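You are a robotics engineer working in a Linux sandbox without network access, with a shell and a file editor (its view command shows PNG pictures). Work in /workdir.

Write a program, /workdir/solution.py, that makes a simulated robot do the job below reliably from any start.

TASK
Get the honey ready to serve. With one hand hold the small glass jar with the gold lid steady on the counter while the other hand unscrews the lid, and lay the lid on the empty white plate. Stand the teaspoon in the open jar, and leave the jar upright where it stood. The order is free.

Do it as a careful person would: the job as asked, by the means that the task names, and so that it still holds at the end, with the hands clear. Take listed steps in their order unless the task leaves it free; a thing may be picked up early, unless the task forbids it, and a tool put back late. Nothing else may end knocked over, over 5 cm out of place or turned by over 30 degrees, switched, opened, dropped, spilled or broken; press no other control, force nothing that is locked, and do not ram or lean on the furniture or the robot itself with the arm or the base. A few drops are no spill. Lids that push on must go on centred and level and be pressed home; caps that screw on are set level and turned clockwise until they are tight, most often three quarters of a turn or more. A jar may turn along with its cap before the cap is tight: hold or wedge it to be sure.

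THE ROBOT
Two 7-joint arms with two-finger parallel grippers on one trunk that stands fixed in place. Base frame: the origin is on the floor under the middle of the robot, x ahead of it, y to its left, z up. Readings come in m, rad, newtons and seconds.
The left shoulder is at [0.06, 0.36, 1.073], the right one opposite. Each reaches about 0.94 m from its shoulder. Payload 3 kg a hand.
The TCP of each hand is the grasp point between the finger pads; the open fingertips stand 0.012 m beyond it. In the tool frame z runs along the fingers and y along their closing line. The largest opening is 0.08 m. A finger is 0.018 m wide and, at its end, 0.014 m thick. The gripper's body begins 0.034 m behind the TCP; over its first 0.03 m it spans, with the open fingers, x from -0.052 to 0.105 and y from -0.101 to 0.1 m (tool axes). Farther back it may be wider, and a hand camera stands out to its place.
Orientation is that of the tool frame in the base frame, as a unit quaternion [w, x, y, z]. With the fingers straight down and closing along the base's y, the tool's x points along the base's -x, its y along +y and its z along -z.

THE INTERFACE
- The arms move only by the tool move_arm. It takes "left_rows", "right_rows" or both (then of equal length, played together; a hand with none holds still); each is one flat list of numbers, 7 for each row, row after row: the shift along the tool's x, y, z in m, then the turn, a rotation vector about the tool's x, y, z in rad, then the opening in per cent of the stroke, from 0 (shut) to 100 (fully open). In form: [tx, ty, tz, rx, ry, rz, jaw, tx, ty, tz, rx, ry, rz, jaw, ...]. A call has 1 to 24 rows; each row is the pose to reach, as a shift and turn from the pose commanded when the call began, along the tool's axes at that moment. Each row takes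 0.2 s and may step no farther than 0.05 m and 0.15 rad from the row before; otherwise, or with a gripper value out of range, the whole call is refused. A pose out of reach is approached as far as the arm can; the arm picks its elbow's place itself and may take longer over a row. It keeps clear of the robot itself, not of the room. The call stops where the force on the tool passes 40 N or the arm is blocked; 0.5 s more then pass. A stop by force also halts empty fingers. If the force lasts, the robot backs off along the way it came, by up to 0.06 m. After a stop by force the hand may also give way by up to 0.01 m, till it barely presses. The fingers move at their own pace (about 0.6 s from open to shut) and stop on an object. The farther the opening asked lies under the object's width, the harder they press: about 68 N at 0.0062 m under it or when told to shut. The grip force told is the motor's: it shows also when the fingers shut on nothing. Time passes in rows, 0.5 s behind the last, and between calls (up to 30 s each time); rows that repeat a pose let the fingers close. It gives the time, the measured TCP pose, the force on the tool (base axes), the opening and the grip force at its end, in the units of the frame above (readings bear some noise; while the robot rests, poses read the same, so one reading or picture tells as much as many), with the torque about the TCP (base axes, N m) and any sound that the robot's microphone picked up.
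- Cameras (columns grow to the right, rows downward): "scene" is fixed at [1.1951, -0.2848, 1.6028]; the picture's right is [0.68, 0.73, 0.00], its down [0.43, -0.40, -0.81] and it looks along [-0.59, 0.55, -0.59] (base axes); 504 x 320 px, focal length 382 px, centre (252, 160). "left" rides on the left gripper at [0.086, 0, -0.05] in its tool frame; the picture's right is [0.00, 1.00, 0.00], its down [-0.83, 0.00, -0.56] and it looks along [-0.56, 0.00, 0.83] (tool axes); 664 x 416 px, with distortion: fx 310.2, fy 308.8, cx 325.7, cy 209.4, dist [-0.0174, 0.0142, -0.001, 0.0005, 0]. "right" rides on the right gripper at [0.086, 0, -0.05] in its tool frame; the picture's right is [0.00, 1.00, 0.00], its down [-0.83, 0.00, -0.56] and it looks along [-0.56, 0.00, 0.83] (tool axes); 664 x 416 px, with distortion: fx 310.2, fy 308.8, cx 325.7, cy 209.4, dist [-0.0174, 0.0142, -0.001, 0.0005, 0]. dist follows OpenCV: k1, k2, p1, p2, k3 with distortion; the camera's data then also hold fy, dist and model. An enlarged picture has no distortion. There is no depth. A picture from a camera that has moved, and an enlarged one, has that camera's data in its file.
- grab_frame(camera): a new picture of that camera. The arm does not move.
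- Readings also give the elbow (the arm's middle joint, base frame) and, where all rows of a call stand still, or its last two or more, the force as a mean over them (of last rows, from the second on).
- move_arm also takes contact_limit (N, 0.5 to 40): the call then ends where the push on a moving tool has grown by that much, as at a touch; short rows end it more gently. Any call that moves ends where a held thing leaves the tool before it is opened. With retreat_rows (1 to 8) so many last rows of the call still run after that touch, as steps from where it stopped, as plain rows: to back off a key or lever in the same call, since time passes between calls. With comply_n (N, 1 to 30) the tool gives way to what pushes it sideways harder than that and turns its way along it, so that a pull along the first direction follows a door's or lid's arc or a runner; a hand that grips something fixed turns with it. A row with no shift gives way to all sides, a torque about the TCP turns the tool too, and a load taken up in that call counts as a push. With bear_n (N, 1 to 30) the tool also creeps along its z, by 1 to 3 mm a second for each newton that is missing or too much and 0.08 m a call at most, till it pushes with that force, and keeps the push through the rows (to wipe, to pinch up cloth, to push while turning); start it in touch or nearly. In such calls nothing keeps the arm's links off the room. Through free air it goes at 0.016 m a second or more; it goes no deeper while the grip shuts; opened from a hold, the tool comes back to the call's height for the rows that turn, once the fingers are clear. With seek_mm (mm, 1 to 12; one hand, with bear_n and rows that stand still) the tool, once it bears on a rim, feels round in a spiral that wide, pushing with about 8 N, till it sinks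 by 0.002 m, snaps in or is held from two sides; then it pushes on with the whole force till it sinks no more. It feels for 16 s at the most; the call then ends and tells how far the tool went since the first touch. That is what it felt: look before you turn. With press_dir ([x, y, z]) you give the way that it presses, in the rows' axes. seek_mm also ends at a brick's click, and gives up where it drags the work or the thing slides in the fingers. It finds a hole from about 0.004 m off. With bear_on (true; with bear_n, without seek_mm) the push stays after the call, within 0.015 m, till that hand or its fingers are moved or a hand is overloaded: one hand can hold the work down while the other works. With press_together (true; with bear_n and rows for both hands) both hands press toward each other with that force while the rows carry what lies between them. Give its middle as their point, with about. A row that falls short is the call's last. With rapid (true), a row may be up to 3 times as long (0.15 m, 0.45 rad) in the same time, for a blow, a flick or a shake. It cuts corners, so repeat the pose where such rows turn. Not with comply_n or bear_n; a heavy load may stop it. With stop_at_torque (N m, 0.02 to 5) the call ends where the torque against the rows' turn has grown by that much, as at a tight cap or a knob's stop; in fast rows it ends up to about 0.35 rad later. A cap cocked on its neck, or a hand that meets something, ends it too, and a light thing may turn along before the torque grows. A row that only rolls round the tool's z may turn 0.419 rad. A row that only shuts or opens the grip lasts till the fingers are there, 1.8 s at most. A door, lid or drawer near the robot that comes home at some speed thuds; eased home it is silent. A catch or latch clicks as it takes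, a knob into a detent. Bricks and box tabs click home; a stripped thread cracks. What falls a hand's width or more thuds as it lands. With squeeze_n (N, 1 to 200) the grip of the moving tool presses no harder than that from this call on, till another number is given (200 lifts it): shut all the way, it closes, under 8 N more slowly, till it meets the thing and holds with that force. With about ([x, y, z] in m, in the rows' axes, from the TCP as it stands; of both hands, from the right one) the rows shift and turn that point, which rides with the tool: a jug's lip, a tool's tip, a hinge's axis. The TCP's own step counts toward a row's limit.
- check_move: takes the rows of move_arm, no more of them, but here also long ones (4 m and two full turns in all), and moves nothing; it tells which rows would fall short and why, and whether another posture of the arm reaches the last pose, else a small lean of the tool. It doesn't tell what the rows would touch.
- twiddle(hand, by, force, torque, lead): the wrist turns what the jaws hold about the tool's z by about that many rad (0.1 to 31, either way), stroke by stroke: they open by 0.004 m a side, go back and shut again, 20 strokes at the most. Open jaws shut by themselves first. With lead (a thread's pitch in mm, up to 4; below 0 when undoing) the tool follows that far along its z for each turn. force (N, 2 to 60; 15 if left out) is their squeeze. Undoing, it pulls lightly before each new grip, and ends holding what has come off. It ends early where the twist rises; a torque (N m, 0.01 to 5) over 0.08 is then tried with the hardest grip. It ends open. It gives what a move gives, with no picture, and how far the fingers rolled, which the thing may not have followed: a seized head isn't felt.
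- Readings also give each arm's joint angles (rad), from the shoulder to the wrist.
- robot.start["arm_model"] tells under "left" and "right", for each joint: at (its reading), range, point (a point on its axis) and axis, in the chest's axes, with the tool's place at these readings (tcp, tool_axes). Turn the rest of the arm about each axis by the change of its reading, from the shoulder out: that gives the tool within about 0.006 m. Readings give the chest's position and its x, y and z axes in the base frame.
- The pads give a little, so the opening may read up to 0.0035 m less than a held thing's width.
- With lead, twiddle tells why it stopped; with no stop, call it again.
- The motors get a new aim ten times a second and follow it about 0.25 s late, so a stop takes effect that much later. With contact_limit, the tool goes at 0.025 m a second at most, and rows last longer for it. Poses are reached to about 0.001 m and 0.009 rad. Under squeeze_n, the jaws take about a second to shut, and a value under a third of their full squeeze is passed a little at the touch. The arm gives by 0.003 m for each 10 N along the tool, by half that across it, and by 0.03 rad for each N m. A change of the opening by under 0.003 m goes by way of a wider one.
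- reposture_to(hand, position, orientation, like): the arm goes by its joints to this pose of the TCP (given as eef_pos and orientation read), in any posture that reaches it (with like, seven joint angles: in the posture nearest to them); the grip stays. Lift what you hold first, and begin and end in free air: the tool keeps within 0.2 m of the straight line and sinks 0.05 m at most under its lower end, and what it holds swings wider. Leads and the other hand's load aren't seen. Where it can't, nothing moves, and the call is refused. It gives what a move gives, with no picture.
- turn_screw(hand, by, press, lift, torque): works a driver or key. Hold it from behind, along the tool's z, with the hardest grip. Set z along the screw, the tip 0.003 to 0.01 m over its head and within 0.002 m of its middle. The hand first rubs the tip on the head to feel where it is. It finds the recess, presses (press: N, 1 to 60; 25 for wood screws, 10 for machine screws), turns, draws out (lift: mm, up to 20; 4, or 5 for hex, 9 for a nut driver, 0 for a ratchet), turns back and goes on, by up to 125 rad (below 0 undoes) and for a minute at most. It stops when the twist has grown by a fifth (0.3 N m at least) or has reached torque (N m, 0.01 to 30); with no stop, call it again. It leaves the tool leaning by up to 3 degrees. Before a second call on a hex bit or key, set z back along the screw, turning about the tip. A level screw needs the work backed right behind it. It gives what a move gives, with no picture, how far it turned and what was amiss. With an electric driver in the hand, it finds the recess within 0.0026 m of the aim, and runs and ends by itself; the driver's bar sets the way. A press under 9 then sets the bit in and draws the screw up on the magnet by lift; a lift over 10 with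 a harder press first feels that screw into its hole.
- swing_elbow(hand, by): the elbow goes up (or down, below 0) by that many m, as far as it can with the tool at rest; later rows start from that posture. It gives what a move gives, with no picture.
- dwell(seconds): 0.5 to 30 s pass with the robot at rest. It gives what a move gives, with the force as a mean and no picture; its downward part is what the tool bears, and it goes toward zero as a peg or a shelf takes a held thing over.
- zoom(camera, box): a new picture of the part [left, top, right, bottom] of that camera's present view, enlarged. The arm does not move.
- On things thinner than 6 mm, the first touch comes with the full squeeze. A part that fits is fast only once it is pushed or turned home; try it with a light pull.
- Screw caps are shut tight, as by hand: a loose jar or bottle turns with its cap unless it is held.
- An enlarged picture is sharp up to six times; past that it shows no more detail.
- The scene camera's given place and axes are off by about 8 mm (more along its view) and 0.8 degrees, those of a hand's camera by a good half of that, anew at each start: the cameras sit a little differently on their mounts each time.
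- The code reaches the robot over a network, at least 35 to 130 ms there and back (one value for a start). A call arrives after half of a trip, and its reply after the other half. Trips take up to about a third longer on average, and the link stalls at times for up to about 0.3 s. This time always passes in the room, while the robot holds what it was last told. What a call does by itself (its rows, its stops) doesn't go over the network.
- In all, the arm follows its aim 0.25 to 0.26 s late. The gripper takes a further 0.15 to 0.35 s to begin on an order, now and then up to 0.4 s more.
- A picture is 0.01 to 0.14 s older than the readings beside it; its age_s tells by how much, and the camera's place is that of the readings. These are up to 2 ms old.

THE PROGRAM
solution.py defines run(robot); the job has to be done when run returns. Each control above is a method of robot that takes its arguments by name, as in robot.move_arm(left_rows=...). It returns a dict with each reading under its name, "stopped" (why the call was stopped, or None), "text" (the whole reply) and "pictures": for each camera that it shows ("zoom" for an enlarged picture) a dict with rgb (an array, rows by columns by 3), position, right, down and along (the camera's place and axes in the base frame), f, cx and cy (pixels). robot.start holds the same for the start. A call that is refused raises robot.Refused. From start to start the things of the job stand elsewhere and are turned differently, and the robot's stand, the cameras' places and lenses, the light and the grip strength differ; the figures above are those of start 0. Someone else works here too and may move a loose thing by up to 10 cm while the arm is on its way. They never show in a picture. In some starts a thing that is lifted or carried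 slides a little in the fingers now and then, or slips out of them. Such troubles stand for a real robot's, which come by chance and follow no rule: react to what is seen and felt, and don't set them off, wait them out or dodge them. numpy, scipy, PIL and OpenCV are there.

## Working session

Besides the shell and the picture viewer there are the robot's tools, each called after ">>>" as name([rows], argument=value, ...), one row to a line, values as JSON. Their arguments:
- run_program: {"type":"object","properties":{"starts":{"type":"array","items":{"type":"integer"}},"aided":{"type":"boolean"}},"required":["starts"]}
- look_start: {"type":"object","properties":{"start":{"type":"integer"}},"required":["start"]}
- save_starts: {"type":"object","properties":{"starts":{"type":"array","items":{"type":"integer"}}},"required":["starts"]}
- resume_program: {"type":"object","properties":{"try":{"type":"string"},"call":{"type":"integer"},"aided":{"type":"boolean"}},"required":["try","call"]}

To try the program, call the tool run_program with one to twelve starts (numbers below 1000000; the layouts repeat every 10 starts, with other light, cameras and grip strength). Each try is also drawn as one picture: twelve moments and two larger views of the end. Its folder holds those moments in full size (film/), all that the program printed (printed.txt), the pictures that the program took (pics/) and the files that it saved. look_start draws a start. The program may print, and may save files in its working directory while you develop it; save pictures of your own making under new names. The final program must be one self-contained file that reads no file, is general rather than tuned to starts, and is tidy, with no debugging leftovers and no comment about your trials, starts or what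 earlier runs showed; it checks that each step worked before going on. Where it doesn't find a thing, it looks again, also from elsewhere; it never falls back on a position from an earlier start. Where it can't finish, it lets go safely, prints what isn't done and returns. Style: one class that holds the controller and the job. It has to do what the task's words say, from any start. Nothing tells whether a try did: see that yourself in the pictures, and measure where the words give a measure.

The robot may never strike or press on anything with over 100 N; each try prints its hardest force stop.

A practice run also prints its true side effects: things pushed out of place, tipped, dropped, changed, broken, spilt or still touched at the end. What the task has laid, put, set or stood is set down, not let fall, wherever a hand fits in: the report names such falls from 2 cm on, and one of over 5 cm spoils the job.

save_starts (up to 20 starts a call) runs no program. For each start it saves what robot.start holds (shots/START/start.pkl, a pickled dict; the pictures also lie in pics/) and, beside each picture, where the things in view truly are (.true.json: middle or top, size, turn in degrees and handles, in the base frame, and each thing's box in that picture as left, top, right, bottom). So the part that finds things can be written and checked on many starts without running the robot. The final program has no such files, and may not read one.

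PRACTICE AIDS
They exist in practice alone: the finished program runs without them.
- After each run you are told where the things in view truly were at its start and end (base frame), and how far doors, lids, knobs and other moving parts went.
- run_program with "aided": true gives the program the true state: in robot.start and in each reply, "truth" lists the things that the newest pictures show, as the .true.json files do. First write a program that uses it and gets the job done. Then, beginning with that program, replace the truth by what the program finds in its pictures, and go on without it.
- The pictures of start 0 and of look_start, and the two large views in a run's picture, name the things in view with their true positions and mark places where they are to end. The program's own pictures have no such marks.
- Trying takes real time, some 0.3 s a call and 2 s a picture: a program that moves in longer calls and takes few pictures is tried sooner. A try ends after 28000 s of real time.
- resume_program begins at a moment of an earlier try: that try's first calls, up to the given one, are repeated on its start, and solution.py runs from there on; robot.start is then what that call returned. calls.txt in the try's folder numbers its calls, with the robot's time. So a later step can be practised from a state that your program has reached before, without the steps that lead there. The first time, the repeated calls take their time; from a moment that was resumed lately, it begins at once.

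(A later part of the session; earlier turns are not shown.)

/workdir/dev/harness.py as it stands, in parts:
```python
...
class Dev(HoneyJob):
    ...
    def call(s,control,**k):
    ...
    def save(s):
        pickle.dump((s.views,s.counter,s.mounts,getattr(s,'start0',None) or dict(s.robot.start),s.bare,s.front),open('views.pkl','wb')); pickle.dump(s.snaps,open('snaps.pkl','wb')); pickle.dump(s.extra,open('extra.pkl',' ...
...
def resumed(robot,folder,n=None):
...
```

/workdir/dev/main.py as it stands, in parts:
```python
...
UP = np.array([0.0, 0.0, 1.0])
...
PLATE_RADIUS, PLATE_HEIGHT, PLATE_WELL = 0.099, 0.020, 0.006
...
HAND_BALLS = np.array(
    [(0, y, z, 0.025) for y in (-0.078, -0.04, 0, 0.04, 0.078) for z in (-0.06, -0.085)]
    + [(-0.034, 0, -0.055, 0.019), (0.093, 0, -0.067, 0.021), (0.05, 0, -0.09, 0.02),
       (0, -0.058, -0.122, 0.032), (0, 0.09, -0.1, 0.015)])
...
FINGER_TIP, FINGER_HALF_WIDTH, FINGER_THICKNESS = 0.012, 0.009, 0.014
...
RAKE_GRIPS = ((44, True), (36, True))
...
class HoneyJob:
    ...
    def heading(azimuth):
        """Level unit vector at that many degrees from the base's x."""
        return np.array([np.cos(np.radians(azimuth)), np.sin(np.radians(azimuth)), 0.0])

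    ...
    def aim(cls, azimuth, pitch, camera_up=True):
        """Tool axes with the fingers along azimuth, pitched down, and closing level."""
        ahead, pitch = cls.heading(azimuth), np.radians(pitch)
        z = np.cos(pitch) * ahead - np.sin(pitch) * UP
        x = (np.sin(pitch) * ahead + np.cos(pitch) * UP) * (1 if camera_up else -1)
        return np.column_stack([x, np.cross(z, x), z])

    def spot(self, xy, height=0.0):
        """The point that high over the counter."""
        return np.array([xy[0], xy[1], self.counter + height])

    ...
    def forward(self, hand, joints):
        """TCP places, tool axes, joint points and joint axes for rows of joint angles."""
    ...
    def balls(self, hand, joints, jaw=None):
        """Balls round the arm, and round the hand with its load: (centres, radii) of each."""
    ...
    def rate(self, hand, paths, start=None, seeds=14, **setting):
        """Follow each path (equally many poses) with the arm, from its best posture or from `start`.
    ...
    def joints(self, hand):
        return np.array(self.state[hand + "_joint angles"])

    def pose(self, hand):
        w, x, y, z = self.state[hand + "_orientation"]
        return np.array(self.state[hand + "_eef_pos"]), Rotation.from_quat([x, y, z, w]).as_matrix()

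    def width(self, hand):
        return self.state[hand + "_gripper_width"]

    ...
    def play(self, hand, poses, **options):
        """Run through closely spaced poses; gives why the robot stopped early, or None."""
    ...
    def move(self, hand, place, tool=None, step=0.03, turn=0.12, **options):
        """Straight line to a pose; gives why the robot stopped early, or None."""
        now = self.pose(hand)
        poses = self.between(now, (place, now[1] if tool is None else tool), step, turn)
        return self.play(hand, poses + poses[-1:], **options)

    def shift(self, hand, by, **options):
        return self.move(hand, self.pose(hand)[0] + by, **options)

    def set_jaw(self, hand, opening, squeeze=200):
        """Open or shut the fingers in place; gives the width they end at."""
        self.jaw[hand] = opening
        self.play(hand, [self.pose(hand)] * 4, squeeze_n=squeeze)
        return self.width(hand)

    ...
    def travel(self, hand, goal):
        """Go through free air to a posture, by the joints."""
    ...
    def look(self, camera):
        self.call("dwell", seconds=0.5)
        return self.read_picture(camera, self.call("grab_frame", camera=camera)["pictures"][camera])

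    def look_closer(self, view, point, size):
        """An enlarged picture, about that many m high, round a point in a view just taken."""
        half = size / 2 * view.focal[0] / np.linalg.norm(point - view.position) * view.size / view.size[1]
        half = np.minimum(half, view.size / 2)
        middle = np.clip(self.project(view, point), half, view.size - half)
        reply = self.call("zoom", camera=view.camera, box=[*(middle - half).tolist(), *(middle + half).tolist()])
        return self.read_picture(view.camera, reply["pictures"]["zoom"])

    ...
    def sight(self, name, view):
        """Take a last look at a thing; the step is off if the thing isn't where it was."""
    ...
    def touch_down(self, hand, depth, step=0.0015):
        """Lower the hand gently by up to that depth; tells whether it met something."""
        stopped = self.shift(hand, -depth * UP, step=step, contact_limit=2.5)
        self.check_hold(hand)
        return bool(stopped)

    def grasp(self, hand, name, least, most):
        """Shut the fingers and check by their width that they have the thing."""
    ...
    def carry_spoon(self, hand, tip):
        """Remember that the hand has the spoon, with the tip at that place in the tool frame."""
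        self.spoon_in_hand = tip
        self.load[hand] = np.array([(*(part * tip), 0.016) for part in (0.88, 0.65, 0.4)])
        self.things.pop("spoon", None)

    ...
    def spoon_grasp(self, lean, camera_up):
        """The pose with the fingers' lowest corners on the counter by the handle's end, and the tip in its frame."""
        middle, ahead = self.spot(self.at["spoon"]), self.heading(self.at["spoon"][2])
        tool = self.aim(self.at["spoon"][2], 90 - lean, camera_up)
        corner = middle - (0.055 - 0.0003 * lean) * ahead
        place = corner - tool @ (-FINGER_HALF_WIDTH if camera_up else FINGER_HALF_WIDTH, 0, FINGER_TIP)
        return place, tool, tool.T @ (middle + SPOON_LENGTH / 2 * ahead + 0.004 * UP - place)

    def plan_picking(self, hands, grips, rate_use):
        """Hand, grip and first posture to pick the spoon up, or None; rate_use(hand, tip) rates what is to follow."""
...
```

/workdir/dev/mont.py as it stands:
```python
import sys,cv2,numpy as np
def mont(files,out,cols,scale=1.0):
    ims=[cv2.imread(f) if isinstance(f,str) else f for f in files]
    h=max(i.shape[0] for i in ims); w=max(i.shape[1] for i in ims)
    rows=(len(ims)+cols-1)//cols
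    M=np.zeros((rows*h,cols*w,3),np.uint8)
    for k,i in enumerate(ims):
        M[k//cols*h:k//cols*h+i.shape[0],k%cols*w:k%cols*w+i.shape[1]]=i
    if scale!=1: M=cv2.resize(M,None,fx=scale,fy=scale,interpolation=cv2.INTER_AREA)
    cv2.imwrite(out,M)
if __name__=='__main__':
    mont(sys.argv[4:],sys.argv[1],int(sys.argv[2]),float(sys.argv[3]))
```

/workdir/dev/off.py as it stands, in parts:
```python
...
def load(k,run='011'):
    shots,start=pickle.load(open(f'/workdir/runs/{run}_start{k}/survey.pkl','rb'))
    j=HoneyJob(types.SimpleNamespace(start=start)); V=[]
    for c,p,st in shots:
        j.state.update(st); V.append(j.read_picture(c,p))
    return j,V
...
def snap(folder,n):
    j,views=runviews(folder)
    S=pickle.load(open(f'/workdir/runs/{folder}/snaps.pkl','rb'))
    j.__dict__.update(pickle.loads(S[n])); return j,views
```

View /workdir/runs/033_start2/film.png

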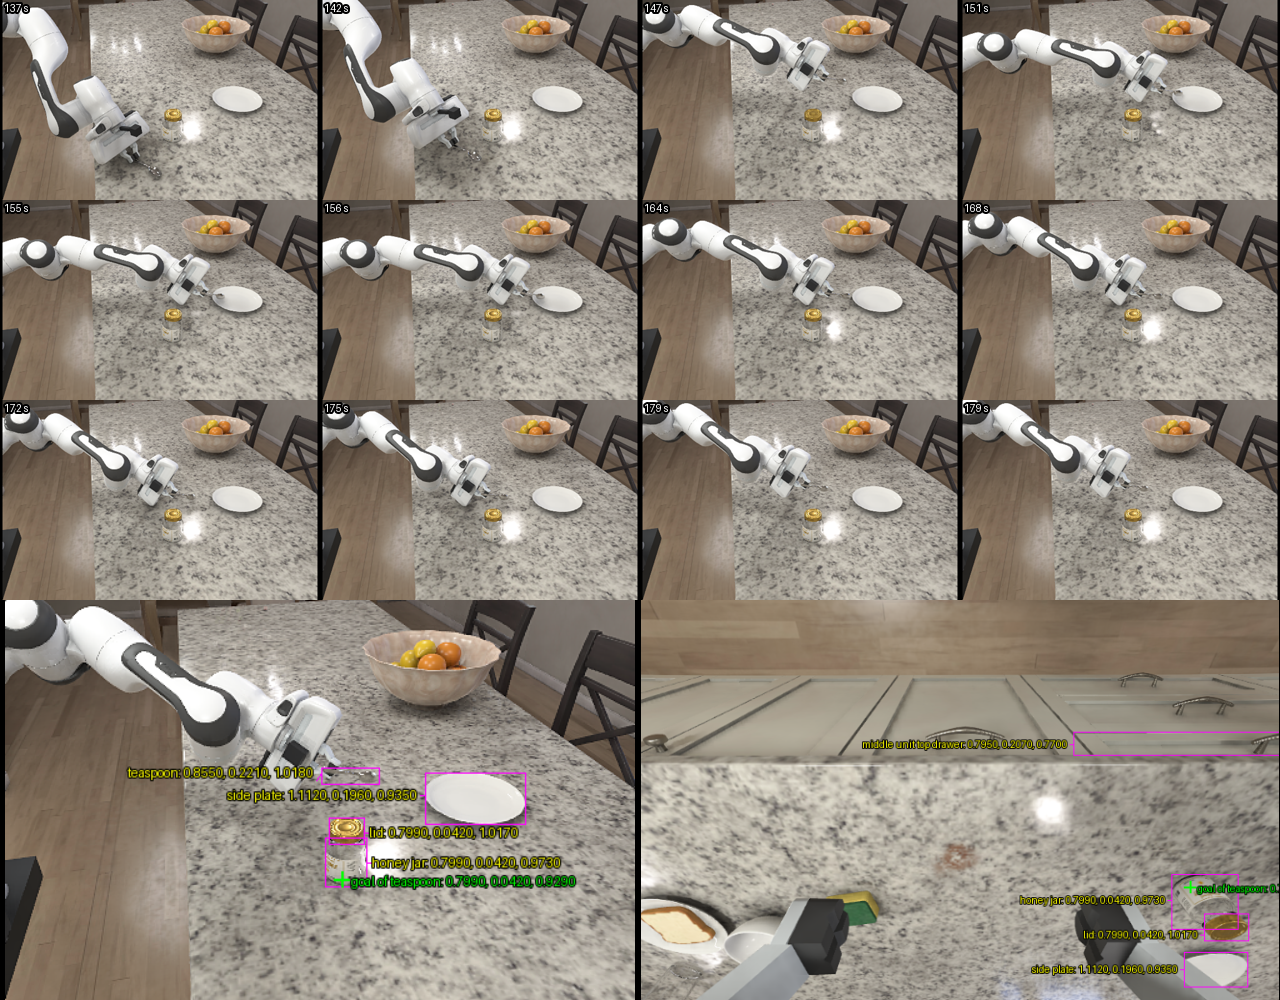

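View /workdir/runs/033_start2/pics/101_zoom.png

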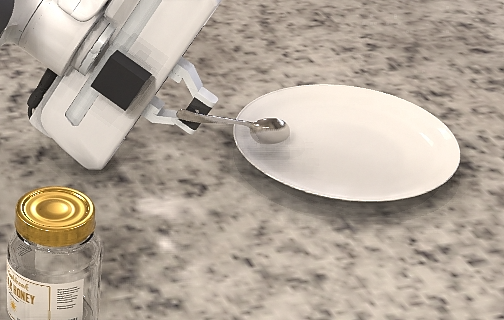

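```bash
cd /workdir/dev && grep -n "stopped in row" -B3 -A3 ../runs/033_start2/calls.txt | cut -c1-300 | head -20; cat > t26.py <<'EOF'
from off import *
j,views=snap('027_start2',67); h='left'
j.state.update(views[-1][2].__dict__ if False else {})
def rake_tool(j,d,az,off,down,side,Fh=2.3):
    D=j.aim(az+off,down)[:,2]; F=3*UP+Fh*j.heading(az)
    y=F-(F@D)*D; y=side*y/np.linalg.norm(y)
    return np.column_stack([D,y,np.cross(D,y)])@np.column_stack([d,[0,1,0],np.cross(d,[0,1,0])]).T, D
tip=j.spoon_in_hand; print(tip,j.counter)
away=j.at['plate']-j.chains[h]['points'][1,:2]; az=np.degrees(np.arctan2(*away[::-1])); a=j.heading(az)
d=tip-np.array([-0.005,0,0.008]); d/=np.linalg.norm(d)
tool,D=rake_tool(j,d,az,20,26,1); p=np.array([0.965,0.1978,0.9956])
c=p+HAND_BALLS[:,:3]@tool.T; print('ball gap at contact',(c[:,2]-HAND_BALLS[:,3]-0.925).round(4), tool.round(2))
for lean,back in ((44,0.042),(44,0.055),(25,0.055),(10,0.055)):
    ahead=j.heading(0); t0=j.aim(0,90-lean,True); corner=-back*ahead; place=corner-t0@(-FINGER_HALF_WIDTH,0,FINGER_TIP)
    tip=t0.T@(0.07*ahead+0.006*UP-place); d=t0.T@ahead; j.carry_spoon(h,tip); j.load[h]=np.zeros((0,4))
    ways=list(itertools.product((0.05,0.06,0.066),(-30,-20,-10,0,10,20,30),(26,30,34,38,42),(1,-1))); paths=[]; gaps=[]
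    for short,off,down,side in ways:
        tool,D=rake_tool(j,d,az,off,down,side)
        place=j.spot(j.at['plate'],PLATE_WELL+0.0145)-short*a+0.018*D-tool@tip
        gaps.append((((place+HAND_BALLS[:,:3]@tool.T)[:,2]-HAND_BALLS[:,3]).min()-j.counter).round(3))
        drawn=place-0.145*a
        paths.append([(place-0.08*a+0.08*UP,tool),(place-0.01*a+0.025*UP,tool),(place,tool),(drawn,tool),(drawn+0.06*UP,tool)])
    sc,po=j.rate(h,paths,seeds=10,touching=('plate','spoon','counter'),jaw=0.008,other=False)
    print(lean,back,tip.round(3))
    for w,s,g,q in zip(ways,sc,gaps,po):
        if s>0 and g>0.002: print('   ',w,round(s,2),g,q[2].round(2))
EOF
python3 t26.py
```

```text
[0.0742 0.     0.0868] 0.9243451757628907
ball gap at contact [0.0037 0.0148 0.0371 0.0482 0.0722 0.0833 0.1074 0.1185 0.1407 0.1518 0.082  0.0629 0.0817 0.0418 0.179 ] [[ 0.56  0.46  0.69]
 [ 0.81 -0.12 -0.57]
 [-0.18  0.88 -0.44]]
44 0.042 [0.076 0.    0.085]
    (0.06, 20, 30, 1) 1.9 0.008 [-0.06  1.22  0.5   0.73  0.56  0.46 -2.53]
    (0.06, 30, 26, 1) 2.19 0.003 [-0.01  1.2   0.46  0.82  0.36  0.24 -2.34]
    (0.06, 30, 30, 1) 1.9 0.014 [ 0.08  1.21  0.27  0.71  0.54  0.38 -2.31]
    (0.066, -20, 30, -1) 1.49 0.008 [ 0.02  1.17  0.39  0.75 -1.52  0.68 -3.54]
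    (0.066, 20, 30, 1) 2.25 0.008 [-0.17  1.22  0.71  0.85  0.31  0.38 -2.46]
    (0.066, 20, 34, 1) 1.86 0.018 [-0.04  1.21  0.43  0.71  0.57  0.54 -2.44]
    (0.066, 30, 26, 1) 2.42 0.003 [-0.03  1.16  0.47  0.9   0.39  0.2  -2.37]
    (0.066, 30, 30, 1) 2.31 0.014 [-0.14  1.25  0.7   0.85 -0.12  0.29 -2.02]
    (0.066, 30, 34, 1) 1.9 0.024 [ 0.08  1.19  0.23  0.7   0.55  0.45 -2.24]
44 0.055 [0.085 0.    0.095]
    (0.05, -20, 26, -1) 1.7 0.003 [ 0.23  1.14 -0.18  0.79 -1.07  0.46 -3.48]
    (0.05, 20, 26, 1) 2.32 0.003 [-0.28  1.35  1.    0.88 -0.16  0.3  -2.31]
    (0.05, 20, 30, 1) 1.81 0.014 [ 0.15  1.18 -0.02  0.69  1.13  0.58 -2.65]
    (0.05, 30, 26, 1) 2.22 0.009 [-0.17  1.31  0.82  0.82 -0.38  0.24 -1.93]
    (0.05, 30, 30, 1) 1.77 0.02 [ 0.21  1.21 -0.05  0.66  0.91  0.45 -2.39]
    (0.06, -20, 26, -1) 1.89 0.003 [ 0.25  1.07 -0.21  0.9  -1.12  0.43 -3.4 ]
    (0.06, -10, 30, -1) 1.88 0.008 [ 0.29  1.14 -0.15  0.76 -1.15  0.71 -3.47]
    (0.06, 10, 30, 1) 2.03 0.008 [-0.01  1.14  0.21  0.77  1.08  0.69 -2.81]
    (0.06, 20, 26, 1) 2.4 0.003 [-0.33  1.31  0.99  1.   -0.15  0.24 -2.3 ]
    (0.06, 20, 30, 1) 2.39 0.014 [-0.18  1.18  0.69  0.91  0.37  0.36 -2.48]
    (0.06, 20, 34, 1) 2.1 0.025 [-0.07  1.16  0.47  0.79  0.55  0.5  -2.44]
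    (0.06, 30, 26, 1) 2.45 0.009 [-0.22  1.26  0.8   0.95 -0.39  0.18 -1.9 ]
    (0.06, 30, 30, 1) 2.47 0.02 [-0.15  1.21  0.69  0.9  -0.11  0.26 -2.01]
    (0.06, 30, 34, 1) 1.99 0.031 [ 0.19  1.15 -0.02  0.73  0.86  0.49 -2.33]
    (0.066, -20, 26, -1) 2.0 0.003 [ 0.26  1.04 -0.23  0.96 -1.15  0.42 -3.36]
    (0.066, -20, 30, -1) 1.51 0.014 [ 0.25  1.05 -0.19  0.91 -1.04  0.48 -3.53]
    (0.066, -10, 30, -1) 1.96 0.008 [ 0.3   1.09 -0.16  0.84 -1.17  0.69 -3.42]
    (0.066, 10, 30, 1) 2.25 0.008 [ 0.    1.09  0.18  0.84  1.16  0.68 -2.86]
    (0.066, 10, 34, 1) 1.97 0.02 [ 0.03  1.14  0.11  0.73  1.1   0.76 -2.7 ]
    (0.066, 20, 26, 1) 2.4 0.003 [-0.36  1.28  0.99  1.06 -0.14  0.22 -2.3 ]
    (0.066, 20, 30, 1) 2.42 0.014 [ 0.14  1.05  0.03  0.9   1.21  0.53 -2.78]
    (0.066, 20, 34, 1) 2.33 0.025 [-0.08  1.11  0.46  0.87  0.61  0.47 -2.48]
    (0.066, 20, 38, 1) 1.95 0.037 [-0.01  1.15  0.32  0.73  0.64  0.61 -2.37]
    (0.066, 30, 26, 1) 2.45 0.009 [-0.24  1.23  0.8   1.01 -0.4   0.15 -1.88]
    (0.066, 30, 30, 1) 2.42 0.02 [ 0.2   1.07  0.01  0.89  0.99  0.38 -2.53]
    (0.066, 30, 34, 1) 2.44 0.031 [-0.09  1.15  0.55  0.89  0.15  0.35 -2.09]
    (0.066, 30, 38, 1) 1.92 0.042 [ 0.17  1.15 -0.01  0.7   0.8   0.57 -2.23]
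25 0.055 [0.107 0.    0.059]
    (0.066, -30, 26, -1) 1.5 0.003 [ 0.29  1.2  -0.26  0.69 -0.97  0.68 -3.54]
    (0.066, 30, 26, 1) 1.81 0.003 [ 0.    1.21  0.32  0.69  0.91  0.67 -2.74]
10 0.055 [0.115 0.    0.028]
```

```bash
cd /workdir && cat > solution.py <<'EOF'
import sys; sys.path.insert(0,'/workdir/dev')
from harness import *
def rake_tool(j,d,az,off,down,side,Fh=2.3):
    D=j.aim(az+off,down)[:,2]; F=3*UP+Fh*j.heading(az)
    y=F-(F@D)*D; y=side*y/np.linalg.norm(y)
    return np.column_stack([D,y,np.cross(D,y)])@np.column_stack([d,[0,1,0],np.cross(d,[0,1,0])]).T, D
def run(robot):
    j=resumed(robot,'027_start2',57); h='left'
    _,grip,q=j.plan_picking([h],RAKE_GRIPS[:1],lambda *a:1); j.travel(h,q); j.sight('spoon',j.look(h))
    place,tool,tip=j.spoon_grasp(44,True); ah=j.heading(j.at['spoon'][2]); sh=-0.012*ah; place=place+sh; tip=tip-tool.T@sh; d=tool.T@ah
    j.jaw[h]=0.03; j.move(h,place+0.06*UP,tool); j.move(h,place+0.02*UP,tool); j.touch_down(h,0.03)
    j.set_jaw(h,0,6); j.grasp(h,'spoon',0.001,0.012); j.carry_spoon(h,tip); j.shift(h,0.06*UP,step=0.012)
    away=j.at['plate']-j.chains[h]['points'][1,:2]; az=np.degrees(np.arctan2(*away[::-1])); a=j.heading(az)
    ways=list(itertools.product((0.055,),(20,25),(30,),(1,))); paths=[]
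    for short,off,down,side in ways:
        tool,D=rake_tool(j,d,az,off,down,side)
        place=j.spot(j.at['plate'],PLATE_WELL+0.0145)-short*a+0.018*D-tool@tip
        drawn=place-0.145*a
        paths.append([(place-0.08*a+0.08*UP,tool),(place-0.01*a+0.025*UP,tool),(place,tool),(drawn,tool),(drawn+0.06*UP,tool)])
    sc,po=j.rate(h,paths,seeds=14,touching=('plate','spoon','counter'),jaw=0.008)
    n=np.argmax(sc); P=paths[n]; print(ways[n],sc,po[n,2],P[2][0],tip)
    def st(tag):
        r=j.call('dwell',seconds=1.0); j.call('grab_frame',camera='scene'); c,yaw,tilt=j.T['teaspoon']; p,t=j.pose(h); v=t.T@(c-p)
        print(tag,p,'F',r[h+'_ft_force'],r[h+'_torque'],'spoon',v,tilt,'plate',*j.T['side plate'])
    st('start')
    j.travel(h,po[n,0]); st('there')
    j.move(h,*P[1],step=0.015); st('above')
    print(j.move(h,P[2][0]+0.012*UP,P[2][1],step=0.004,contact_limit=2)); print(j.touch_down(h,0.025)); st('down')
    j.look_closer(j.look('scene'),j.spot(j.at['plate'])-0.08*a,0.3)
    p0=j.pose(h)[0]
    for k in range(1,6):
        print(j.move(h,p0-0.03*k*a,P[2][1],step=0.004,contact_limit=12)); st('drag')
    j.shift(h,0.04*UP,step=0.006); st('up'); j.save()
EOF
```

```text
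(no output)
```

>>> resume_program(try="027_start2", call=57, aided=true)

```text
start 2: the program crashed; ended at 157 s after 22 calls; force stops 0; side effects: none; picture: runs/034_start2/film.png
truly, at the start (base frame, m): honey jar middle [0.844, 0.137, 0.973], turned -74.0 degrees; side plate middle [1.112, 0.196, 0.935], turned 111.0 degrees; teaspoon middle [0.677, -0.071, 0.932], turned -54.0 degrees; honey jar top [0.844, 0.137, 0.929], turned -74.0 degrees
truly, at the end (base frame, m): honey jar middle [0.799, 0.042, 0.973], turned -74.0 degrees; side plate middle [1.112, 0.196, 0.935], turned 111.0 degrees; teaspoon middle [1.01, 0.185, 0.943], turned 18.0 degrees; honey jar top [0.799, 0.042, 0.929], turned -74.0 degrees; lid middle [0.799, 0.042, 1.017], turned -74.0 degrees; middle unit top drawer middle [0.795, 0.207, 0.77], slid to 0.0 (shut 0.0, open 0.48)
truly, parts that move: middle unit top drawer slides from 0 (shut) to 480 (open) mm: 0 at the start, 0 to 0 on the way, 0 at the end
(0.055, 25, 30, 1) [2.6085 2.6232] [-0.1259  1.2062  0.6479  0.8477  0.2081  0.3289 -2.2977] [0.9645 0.1891 1.0011] [0.0828 0.     0.0951]
start [ 0.6416 -0.0269  0.9997] F [0.4, -0.1, 0.2] [-0.04, -0.02, 0.01] spoon [ 0.0356 -0.0004  0.0449] 1 plate [1.112 0.196 0.935] 111.0 0
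there [0.8857 0.2004 1.081 ] F [0.6, -0.6, -0.4] [-0.01, 0.03, -0.02] spoon [ 0.0344 -0.0006  0.0445] 77 plate [1.112 0.196 0.935] 111.0 0
above [0.9548 0.1919 1.0268] F [0.5, -0.5, -0.1] [-0.01, 0.02, -0.01] spoon [ 0.035  -0.0011  0.0446] 78 plate [1.112 0.196 0.935] 111.0 0
None
Traceback (most recent call last):
  File "solution.py", line 28, in run
    print(j.move(h,P[2][0]+0.012*UP,P[2][1],step=0.004,contact_limit=2)); print(j.touch_down(h,0.025)); st('down')
                                                                                ~~~~~~~~~~~~^^^^^^^^^
  File "/workdir/dev/main.py", line 932, in touch_down
    self.check_hold(hand)
    ~~~~~~~~~~~~~~~^^^^^^
  File "/workdir/dev/main.py", line 918, in check_hold
    raise Setback(f"the {self.held[hand]} has slipped out of the {hand} hand")
main.Setback: the spoon has slipped out of the left hand
```

```bash
cd /workdir && cut -c1-260 runs/034_start2/log.txt | tail -22; tail -5 runs/034_start2/calls.txt | cut -c1-400
```

```text
[58 119s] reposture_to left {} p [0.7106 0.003  1.0862] F [0.7, -0.4, 0.8] T [-0.03, 0.02, -0.03] w 0.0801 clr [0.177 0.06 ] 
[59 120s] reposture_to left {} p [ 0.6501 -0.0378  1.0758] F [0.1, 0.1, 0.1] T [0.0, 0.0, 0.0] w 0.0801 clr [0.192 0.091] 
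[61 121s]     find_spoon 1 -> [  0.674  -0.07  307.   ] score 3.8 err mm [-3.  1.]
[62 125s] move_arm left {} p [ 0.6395 -0.0244  0.9993] F [-0.4, 0.4, -0.1] T [-0.05, -0.02, -0.02] w 0.0298 clr [0.111 0.051] 
[63 127s] move_arm left {} p [ 0.6405 -0.0256  0.9583] F [-0.1, 0.2, 0.2] T [-0.02, 0.01, 0.01] w 0.0298 clr [0.069 0.011] 
[64 130s] move_arm left {'contact_limit': 2.5} p [ 0.6416 -0.0266  0.9401] F [0.4, -0.2, 0.8] T [-0.03, 0.0, 0.01] w 0.0299 clr [ 0.05  -0.004] ['stopped in row 17 (left hand): the force on the tool changed by as muc']
[65 135s] move_arm left {'squeeze_n': 6} p [ 0.6424 -0.027   0.9401] F [0.3, -0.3, -0.3] T [0.0, 0.05, -0.01] w 0.0078 clr [ 0.05  -0.009] 
[66 136s] move_arm left {'squeeze_n': 60} p [ 0.6424 -0.027   0.9401] F [0.2, 0.4, -0.1] T [-0.03, 0.01, 0.01] w 0.0078 clr [ 0.05  -0.009] 
[67 138s] move_arm left {} p [ 0.6417 -0.0268  0.9998] F [0.1, 0.8, -0.2] T [-0.01, 0.02, 0.01] w 0.0078 clr [0.11 0.05] 
[67 138s]    TRUTH teaspoon [ 0.676 -0.071  0.992] -53.0 1
[70 141s] reposture_to left {} p [ 0.6565 -0.0483  1.076 ] F [0.5, -0.6, -0.2] T [0.02, 0.03, 0.0] w 0.0078 clr [0.186 0.093] 
[70 141s]    TRUTH teaspoon [ 0.701 -0.081  1.064] -35.0 16
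[71 142s] reposture_to left {} p [ 0.7193 -0.0131  1.1096] F [0.6, -0.4, -0.6] T [0.01, 0.01, 0.01] w 0.0078 clr [0.17  0.068] 
[71 142s]    TRUTH teaspoon [ 0.77  -0.034  1.094] -17.0 37
[72 145s] reposture_to left {} p [0.8857 0.2004 1.0812] F [0.1, -0.6, -1.0] T [0.04, 0.03, 0.02] w 0.0078 clr [0.161 0.071] 
[72 145s]    TRUTH teaspoon [0.933 0.206 1.051] 16.0 77
[75 149s] move_arm left {} p [0.9548 0.1919 1.0266] F [0.2, 0.1, 0.4] T [0.02, 0.04, 0.02] w 0.0078 clr [0.104 0.009] 
[75 149s]    TRUTH teaspoon [1.002 0.198 0.996] 16.0 78
[78 153s] move_arm left {'contact_limit': 2} p [0.9646 0.1886 1.0125] F [0.1, 0.9, -0.9] T [0.02, 0.02, -0.02] w 0.0078 clr [ 0.092 -0.004] 
[78 153s]    TRUTH teaspoon [1.012 0.194 0.982] 16.0 77
[79 157s] move_arm left {'contact_limit': 2.5} p [0.9641 0.1884 0.9891] F [-0.9, -0.8, 0.7] T [0.0, 0.02, 0.0] w 0.0 clr [ 0.069 -0.016] ['stopped in row 18 (left hand): the force on the tool changed by as muc']
[79 157s]    TRUTH teaspoon [1.01  0.185 0.943] 18.0 6
75 149.1 s move_arm
76 150.7 s dwell
77 150.7 s grab_frame
78 152.6 s move_arm
79 156.8 s move_arm
```

```bash
cd /workdir && cat > solution.py <<'EOF'
import sys; sys.path.insert(0,'/workdir/dev')
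from harness import *
def rake_tool(j,d,az,off,down,side,Fh=2.3):
    D=j.aim(az+off,down)[:,2]; F=3*UP+Fh*j.heading(az)
    y=F-(F@D)*D; y=side*y/np.linalg.norm(y)
    return np.column_stack([D,y,np.cross(D,y)])@np.column_stack([d,[0,1,0],np.cross(d,[0,1,0])]).T, D
def run(robot):
    j=resumed(robot,'027_start2',67); h='left'; tip=j.spoon_in_hand; d=np.array([np.sin(np.radians(44)),0,np.cos(np.radians(44))])
    away=j.at['plate']-j.chains[h]['points'][1,:2]; az=np.degrees(np.arctan2(*away[::-1])); a=j.heading(az)
    ways=list(itertools.product((0.06,),(25,30),(30,),(1,))); paths=[]
    for short,off,down,side in ways:
        tool,D=rake_tool(j,d,az,off,down,side)
        place=j.spot(j.at['plate'],PLATE_WELL+0.0145)-short*a+0.018*D-tool@tip
        drawn=place-0.145*a
        paths.append([(place-0.08*a+0.08*UP,tool),(place-0.01*a+0.025*UP,tool),(place,tool),(drawn,tool),(drawn+0.06*UP,tool)])
    sc,po=j.rate(h,paths,seeds=14,touching=('plate','spoon','counter'),jaw=0.008)
    n=np.argmax(sc); P=paths[n]; print(ways[n],sc,po[n,2],P[2][0],tip)
    def st(tag):
        r=j.call('dwell',seconds=1.0); j.call('grab_frame',camera='scene'); c,yaw,tilt=j.T['teaspoon']; p,t=j.pose(h); v=t.T@(c-p)
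        print(tag,p,'F',r[h+'_ft_force'],r[h+'_torque'],'spoon',v,tilt,'plate',*j.T['side plate'])
    st('start')
    j.travel(h,po[n,0]); st('there')
    j.move(h,*P[1],step=0.015); st('above')
    print(j.move(h,P[2][0]+0.012*UP,P[2][1],step=0.004,contact_limit=2)); print(j.shift(h,-0.02*UP,step=0.001,contact_limit=2)); st('down')
    j.look_closer(j.look('scene'),j.spot(j.at['plate'])-0.08*a,0.3)
    p0=j.pose(h)[0]
    for k in (0.01,0.02,0.04,0.08,0.145):
        print(j.move(h,p0-k*a,P[2][1],step=0.004,contact_limit=12)); st('drag')
    j.shift(h,0.04*UP,step=0.006); st('up'); j.save()
EOF
```

```text
(no output)
```

>>> resume_program(try="027_start2", call=67, aided=true)

```text
start 2: the program ran to its end; ended at 182 s after 35 calls; force stops 0; side effects: teaspoon is still touched; picture: runs/035_start2/film.png
truly, at the start (base frame, m): honey jar middle [0.844, 0.137, 0.973], turned -74.0 degrees; side plate middle [1.112, 0.196, 0.935], turned 111.0 degrees; teaspoon middle [0.677, -0.071, 0.932], turned -54.0 degrees; honey jar top [0.844, 0.137, 0.929], turned -74.0 degrees
truly, at the end (base frame, m): honey jar middle [0.799, 0.042, 0.973], turned -74.0 degrees; side plate middle [1.108, 0.196, 0.935], turned 111.0 degrees; teaspoon middle [0.865, 0.215, 1.009], turned 18.0 degrees; honey jar top [0.799, 0.042, 0.929], turned -74.0 degrees; lid middle [0.799, 0.042, 1.017], turned -74.0 degrees; middle unit top drawer middle [0.795, 0.207, 0.77], slid to 0.0 (shut 0.0, open 0.48)
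truly, parts that move: middle unit top drawer slides from 0 (shut) to 480 (open) mm: 0 at the start, 0 to 0 on the way, 0 at the end
(0.06, 25, 30, 1) [2.3792 2.2202] [-0.0189  1.2105  0.4578  0.7644  0.4142  0.3466 -2.35  ] [0.9699 0.1888 0.9944] [0.0742 0.     0.0868]
start [ 0.6504 -0.0366  0.9999] F [0.1, -0.3, -0.2] [-0.02, 0.04, -0.01] spoon [ 0.0256 -0.0005  0.036 ] 0 plate [1.112 0.196 0.935] 111.0 0
there [0.891  0.201  1.0739] F [0.1, -0.3, -0.6] [0.0, -0.02, -0.01] spoon [0.0254 0.0002 0.0356] 77 plate [1.112 0.196 0.935] 111.0 0
above [0.9598 0.1907 1.0201] F [0.3, -0.8, 0.2] [-0.02, 0.05, -0.01] spoon [ 0.0255 -0.0001  0.0359] 76 plate [1.112 0.196 0.935] 111.0 0
None
stopped in row 17 (left hand): the force on the tool changed by as much as was asked; the commanded pose now lies on the row's line, as far along as the tool got
down [0.9703 0.1889 0.9928] F [0.8, 0.1, -0.7] [-0.01, 0.02, 0.01] spoon [0.0256 0.0005 0.0361] 76 plate [1.112 0.196 0.935] 111.0 0
None
drag [0.9601 0.1902 0.9936] F [0.3, -0.7, 3.2] [0.06, -0.23, -0.07] spoon [0.0252 0.0017 0.0358] 76 plate [1.112 0.196 0.935] 111.0 0
None
drag [0.9502 0.1921 0.9947] F [1.7, -0.6, 3.3] [0.06, -0.31, -0.04] spoon [0.0254 0.0016 0.0356] 76 plate [1.11  0.196 0.936] 111.0 1
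None
drag [0.9316 0.1955 0.992 ] F [0.6, -0.3, 2.5] [0.03, -0.25, -0.03] spoon [0.0252 0.0026 0.0359] 76 plate [1.105 0.197 0.944] 110.0 10
None
drag [0.8902 0.2011 0.9926] F [-0.6, -0.3, -0.3] [0.01, 0.01, -0.03] spoon [0.0259 0.0009 0.0349] 74 plate [1.108 0.196 0.935] 111.0 0
None
drag [0.827  0.211  0.9912] F [-0.2, 0.9, 0.3] [-0.02, -0.01, 0.02] spoon [0.0259 0.0006 0.0348] 75 plate [1.108 0.196 0.935] 111.0 0
up [0.8275 0.2107 1.0313] F [-1.8, -0.2, -1.1] [0.02, 0.04, 0.01] spoon [0.0256 0.0008 0.0356] 75 plate [1.108 0.196 0.935] 111.0 0
```

```bash
cd /workdir && cat > solution.py <<'EOF'
import sys; sys.path.insert(0,'/workdir/dev')
from harness import *
def rake_tool(j,d,az,off,down,side,Fh=2.0):
    D=j.aim(az+off,down)[:,2]; F=3*UP+Fh*j.heading(az)
    y=F-(F@D)*D; y=side*y/np.linalg.norm(y)
    return np.column_stack([D,y,np.cross(D,y)])@np.column_stack([d,[0,1,0],np.cross(d,[0,1,0])]).T, D
def run(robot):
    j=resumed(robot,'027_start2',67); h='left'; tip=j.spoon_in_hand; d=np.array([np.sin(np.radians(44)),0,np.cos(np.radians(44))])
    away=j.at['plate']-j.chains[h]['points'][1,:2]; az=np.degrees(np.arctan2(*away[::-1])); a=j.heading(az)
    def st(tag):
        r=j.call('dwell',seconds=1.0); j.call('grab_frame',camera='scene'); c,yaw,tilt=j.T['teaspoon']; p,t=j.pose(h); v=t.T@(c-p)
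        print(tag,p,'F',r[h+'_ft_force'],r[h+'_torque'],'spoon',v,'w',j.width(h),'plate',*j.T['side plate'])
    j.set_jaw(h,0,200)
    first=True
    for short,delta in ((0.052,0.004),(0.052,0.006),(0.052,0.008)):
        tool,D=rake_tool(j,d,az,25,32,1)
        place=j.spot(j.T['side plate'][0],PLATE_WELL+0.0145)-short*a+0.018*D-tool@tip
        if first:
            sc,po=j.rate(h,[[(place-0.08*a+0.08*UP,tool),(place-0.01*a+0.025*UP,tool)]],start=np.array([-0.3,1,0.6,1.3,0.3,0.2,-2.4]),touching=('plate','spoon','counter'),jaw=0.008)
            j.travel(h,po[0,0]); first=False
        j.move(h,place+0.02*UP,tool,step=0.015)
        j.move(h,place+0.006*UP,tool,step=0.004); print(j.shift(h,-0.02*UP,step=0.001,contact_limit=2)); st('down %s'%place); print(j.joints(h))
        p0=j.pose(h)[0]-delta*UP
        j.move(h,p0,tool,step=0.002); st('press')
        for k in (0.015,0.035):
            j.move(h,p0-k*a,tool,step=0.008); st('drag')
        j.shift(h,0.03*UP,step=0.006); st('up')
    j.save()
EOF
```

```text
(no output)
```

>>> resume_program(try="027_start2", call=67, aided=true)

```text
start 2: the program ran to its end; ended at 207 s after 55 calls; force stops 0; side effects: teaspoon is still touched; picture: runs/036_start2/film.png
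truly, at the start (base frame, m): honey jar middle [0.844, 0.137, 0.973], turned -74.0 degrees; side plate middle [1.112, 0.196, 0.935], turned 111.0 degrees; teaspoon middle [0.677, -0.071, 0.932], turned -54.0 degrees; honey jar top [0.844, 0.137, 0.929], turned -74.0 degrees
truly, at the end (base frame, m): honey jar middle [0.799, 0.042, 0.973], turned -74.0 degrees; side plate middle [1.107, 0.201, 0.935], turned 117.0 degrees; teaspoon middle [0.983, 0.194, 0.992], turned 11.0 degrees; honey jar top [0.799, 0.042, 0.929], turned -74.0 degrees; lid middle [0.799, 0.042, 1.017], turned -74.0 degrees; middle unit top drawer middle [0.795, 0.207, 0.77], slid to 0.0 (shut 0.0, open 0.48)
truly, parts that move: middle unit top drawer slides from 0 (shut) to 480 (open) mm: 0 at the start, 0 to 0 on the way, 0 at the end
 along as the tool got
down [0.9814 0.1881 0.9971] [0.9777 0.1895 0.996 ] F [0.1, -0.1, 0.1] [0.02, -0.02, 0.0] spoon [ 0.0253 -0.0004  0.0363] w 0.0069 plate [1.112 0.196 0.935] 111.0 0
[-0.024  1.384  0.663  0.492  0.033  0.476 -2.135]
press [0.9782 0.1899 0.9937] F [-0.1, -0.5, 1.7] [0.02, -0.18, -0.03] spoon [0.0253 0.0005 0.0359] w 0.0069 plate [1.112 0.196 0.935] 111.0 0
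drag [0.9635 0.1908 0.9922] F [0.8, -0.5, 4.7] [0.02, -0.35, -0.09] spoon [0.0259 0.002  0.0352] w 0.0061 plate [1.112 0.196 0.935] 111.0 0
drag [0.9419 0.1953 0.9916] F [1.1, 0.0, 2.4] [0.05, -0.28, -0.07] spoon [0.0258 0.0026 0.0361] w 0.0061 plate [1.109 0.196 0.945] 110.0 12
up [0.9428 0.1949 1.0203] F [1.2, 1.3, 0.0] [0.05, 0.03, 0.02] spoon [0.0259 0.002  0.0356] w 0.0067 plate [1.111 0.195 0.935] 110.0 0
stopped in row 16 (left hand): the force on the tool changed by as much as was asked; the commanded pose now lies on the row's line, as far along as the tool got
down [0.9804 0.1871 0.9971] [0.9779 0.1885 0.9917] F [0.0, -0.6, 1.1] [0.03, -0.12, 0.03] spoon [0.0259 0.0016 0.0352] w 0.0067 plate [1.111 0.195 0.935] 110.0 0
[-0.007  1.421  0.684  0.433  0.003  0.489 -2.135]
press [0.9783 0.1888 0.9888] F [0.6, 0.0, 5.2] [0.09, -0.24, -0.12] spoon [0.0256 0.0021 0.0354] w 0.0064 plate [1.111 0.195 0.935] 110.0 0
drag [0.9631 0.191  0.9879] F [1.9, -1.0, 7.8] [0.23, -0.25, -0.16] spoon [0.0258 0.0052 0.0351] w 0.0067 plate [1.111 0.195 0.935] 110.0 0
drag [0.9438 0.1932 0.9878] F [5.4, -1.3, 11.0] [0.26, -0.08, -0.07] spoon [0.0241 0.0046 0.037 ] w 0.0066 plate [1.108 0.196 0.944] 111.0 11
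up [0.9431 0.1929 1.0089] F [-0.8, -0.4, -0.1] [0.0, 0.0, 0.01] spoon [0.0239 0.0011 0.0385] w 0.0066 plate [1.11  0.197 0.935] 113.0 0
None
down [0.9794 0.1891 0.9971] [0.9784 0.1902 0.9964] F [0.4, 0.5, 0.0] [-0.03, 0.01, 0.0] spoon [0.0241 0.0008 0.0378] w 0.0066 plate [1.11  0.197 0.935] 113.0 0
[-0.023  1.398  0.684  0.469  0.002  0.48  -2.124]
press [0.9782 0.1908 0.9909] F [0.7, 0.1, 2.6] [0.03, -0.23, -0.02] spoon [0.0246 0.0023 0.0377] w 0.0057 plate [1.11  0.197 0.935] 113.0 0
drag [0.9635 0.1923 0.989 ] F [2.0, -0.1, 4.1] [0.03, -0.39, -0.03] spoon [0.0245 0.0045 0.0372] w 0.0062 plate [1.11  0.197 0.935] 113.0 0
drag [0.9435 0.1954 0.9882] F [1.3, 0.0, 2.8] [0.04, -0.38, 0.01] spoon [0.0225 0.0063 0.0387] w 0.0066 plate [1.107 0.199 0.94 ] 115.0 6
up [0.9447 0.1944 1.0171] F [-0.5, -0.7, 0.2] [-0.01, 0.02, 0.01] spoon [0.0227 0.0016 0.0398] w 0.0068 plate [1.107 0.201 0.935] 117.0 0
```

```bash
cd /workdir/dev && cat > t27.py <<'EOF'
from off import *
from scipy.optimize import minimize
j,views=snap('027_start2',57); h='left'; ch=j.chains[h]; j.jaw[h]=0.08
sh=ch['points'][1]; print(sh,ch['low'],ch['high']); pl=np.array([1.112,0.196]); u=np.append((pl-sh[:2])/np.linalg.norm(pl-sh[:2]),0); print(np.linalg.norm(pl-sh[:2]))
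for loc in ((-0.009,0.054,0.012),(-0.009,-0.054,0.012),(0.009,0.054,0.012),(0.009,-0.054,0.012),(-0.009,0.04,0.012),(-0.009,-0.04,0.012)):
  def geo(q):
    p,t,_,_=j.forward(h,q); return p[0]+t[0]@loc,p[0],t[0]
  res=[]
  for seed in range(20):
    rng=np.random.default_rng(seed)
    q0=np.array([0.0,1.3,0,0.5,0,0.5,-0.8])+rng.uniform(-1,1,7)*[0.2,0.1,1.0,0.05,2.6,0.5,2.6]
    f=lambda q:-(geo(q)[0]-sh)@u
    cons=[dict(type='eq',fun=lambda q:[geo(q)[0][2]-j.counter-0.019,np.cross(u,geo(q)[0]-sh)[2]]),
          dict(type='ineq',fun=lambda q:np.concatenate([(c[0,:,2]-r-j.counter-m) for (c,r),m in zip(j.balls(h,q),(0.012,0.007))]))]
    r=minimize(f,q0,constraints=cons,bounds=list(zip(ch['low']+0.08,ch['high']-0.08)),method='SLSQP')
    if r.success:
        c,p,t=geo(r.x); res.append((round(-r.fun,4),r.x.round(2),'tcp',np.linalg.norm(p[:2]-sh[:2]).round(3),(p[2]-j.counter).round(3),'z az',np.degrees(np.arctan2(t[1,2],t[0,2])-np.arctan2(u[1],u[0])).round(),'pitch',np.degrees(-np.arcsin(t[2,2])).round(),'y up',t[2,1].round(2),'x up',t[2,0].round(2)))
  print(loc); seen=set()
  for r in sorted(res,key=lambda r:-r[0]):
    if r[0] not in seen and len(seen)<3: print('  ',*r)
    seen.add(r[0])
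EOF
python3 t27.py
```

```text
[0.0603 0.3599 1.0732] [-2.8623 -1.7279 -2.8623  0.1047 -2.8623 -0.576  -3.6477] [2.8623 1.7279 2.8623 3.0369 2.8623 3.1241 2.0769]
1.0644205289865467
(-0.009, 0.054, 0.012)
   0.9574 [ 0.1   1.37  0.18  0.45 -0.94  0.67 -1.93] tcp 0.921 0.025 z az 31.0 pitch 39.0 y up 0.15 x up 0.76
   0.9572 [ 0.06  1.38  0.38  0.44 -1.15  0.71 -1.89] tcp 0.921 0.025 z az 32.0 pitch 39.0 y up 0.15 x up 0.77
   0.9571 [ 0.02  1.4   0.57  0.44 -1.35  0.74 -1.87] tcp 0.92 0.025 z az 32.0 pitch 38.0 y up 0.15 x up 0.77
(-0.009, -0.054, 0.012)
   0.9665 [-0.07  1.52  1.03  0.48  0.51  0.37  1.85] tcp 0.936 0.048 z az -33.0 pitch 10.0 y up 0.34 x up 0.92
   0.9661 [-0.06  1.51  0.97  0.48  0.27  0.4   1.97] tcp 0.934 0.041 z az -33.0 pitch 17.0 y up 0.19 x up 0.93
   0.9648 [ 0.19  1.42 -0.15  0.41  1.78  0.6   1.74] tcp 0.934 0.048 z az -33.0 pitch 10.0 y up 0.34 x up 0.92
(0.009, 0.054, 0.012)
   0.9606 [ 0.29  1.42 -0.57  0.47  0.09  0.56 -2.45] tcp 0.923 0.019 z az 26.0 pitch 41.0 y up 0.02 x up 0.75
   0.9591 [-0.01  1.43  0.67  0.43 -1.39  0.75 -2.11] tcp 0.919 0.019 z az 30.0 pitch 40.0 y up 0.02 x up 0.76
   0.959 [-0.03  1.45  0.83  0.43 -1.55  0.78 -2.1 ] tcp 0.919 0.019 z az 30.0 pitch 40.0 y up 0.02 x up 0.76
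(0.009, -0.054, 0.012)
   0.9625 [ 0.23  1.36 -0.31  0.5   1.57  0.68  2.  ] tcp 0.926 0.033 z az -36.0 pitch 23.0 y up 0.32 x up 0.86
   0.9624 [-0.05  1.5   0.89  0.52 -0.37  0.33 -3.57] tcp 0.934 0.027 z az -23.0 pitch 30.0 y up 0.18 x up 0.85
   0.9545 [ 0.38  1.65 -1.66  0.4   2.61  0.79 -3.57] tcp 0.933 0.049 z az -30.0 pitch 27.0 y up 0.56 x up 0.69
(-0.009, 0.04, 0.012)
   0.9518 [ 0.3   1.44 -0.63  0.47  0.23  0.49 -2.39] tcp 0.929 0.026 z az 21.0 pitch 39.0 y up 0.18 x up 0.76
   0.9516 [ 0.27  1.39 -0.46  0.51  0.01  0.47 -2.32] tcp 0.928 0.026 z az 22.0 pitch 39.0 y up 0.18 x up 0.75
   0.9501 [ 0.04  1.4   0.46  0.43 -1.17  0.66 -1.97] tcp 0.924 0.026 z az 26.0 pitch 39.0 y up 0.18 x up 0.76
(-0.009, -0.04, 0.012)
   0.9581 [0.01 1.44 0.59 0.47 0.2  0.44 2.  ] tcp 0.931 0.026 z az -28.0 pitch 31.0 y up -0.17 x up 0.84
   0.9578 [ 0.39  1.52 -1.07  0.48  2.5   0.7   1.94] tcp 0.936 0.044 z az -30.0 pitch 14.0 y up 0.34 x up 0.91
   0.9557 [ 0.29  1.45 -0.58  0.41  1.57  0.61  1.83] tcp 0.93 0.028 z az -28.0 pitch 29.0 y up -0.11 x up 0.86
```

```bash
cd /workdir && cat > solution.py <<'EOF'
import sys; sys.path.insert(0,'/workdir/dev')
from harness import *
def rake_tool(j,d,az,off,down,F,side=1):
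    D=j.aim(az+off,down)[:,2]
    y=F-(F@D)*D; y=side*y/np.linalg.norm(y)
    return np.column_stack([D,y,np.cross(D,y)])@np.column_stack([d,[0,1,0],np.cross(d,[0,1,0])]).T, D
def run(robot):
    j=resumed(robot,'027_start2',67); h='left'; tip=j.spoon_in_hand; d=np.array([np.sin(np.radians(44)),0,np.cos(np.radians(44))])
    def st(tag):
        r=j.call('dwell',seconds=0.6); j.call('grab_frame',camera='scene'); c,yaw,tilt=j.T['teaspoon']; p,t=j.pose(h); v=t.T@(c-p)
        print(tag,p,'F',r[h+'_ft_force'],r[h+'_torque'],'spoon',v,'plate',*j.T['side plate'])
    first=True
    for s in (-1,1,-1,1):
        pl=j.T['side plate'][0][:2]; away=pl-j.chains[h]['points'][1,:2]; az=np.degrees(np.arctan2(*away[::-1])); a=j.heading(az)
        out=lambda th:j.heading(az+180-s*th)
        tool,D=rake_tool(j,d,az,25,32,UP-0.3*out(45))
        C=lambda th,hh:j.spot(pl,hh+0.0145)+0.047*out(25)+0.033*out(th)+0.018*D-tool@tip
        if first:
            sc,po=j.rate(h,[[(C(25,0.07)-0.06*a,tool),(C(25,0.03),tool)]],start=np.array([-0.3,1,0.6,1.3,0.3,0.2,-2.4]),touching=('plate','spoon','counter'),jaw=0.008)
            j.travel(h,po[0,0]); first=False
        j.move(h,C(25,0.03),tool,step=0.015)
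        print('gap',((C(25,0.006)+HAND_BALLS[:,:3]@tool.T)[:,2]-HAND_BALLS[:,3]).min()-j.counter)
        j.move(h,C(25,0.013),tool,step=0.004); st('touch %s'%C(25,0.013))
        j.move(h,C(25,0.006),tool,step=0.002); st('press')
        j.play(h,[(C(th,0.006),tool) for th in np.linspace(25,65,9)]); st('swing'); print(j.joints(h))
        j.shift(h,0.012*UP,step=0.002); j.shift(h,0.015*UP,step=0.006); st('up')
    j.save()
EOF
```

```text
(no output)
```

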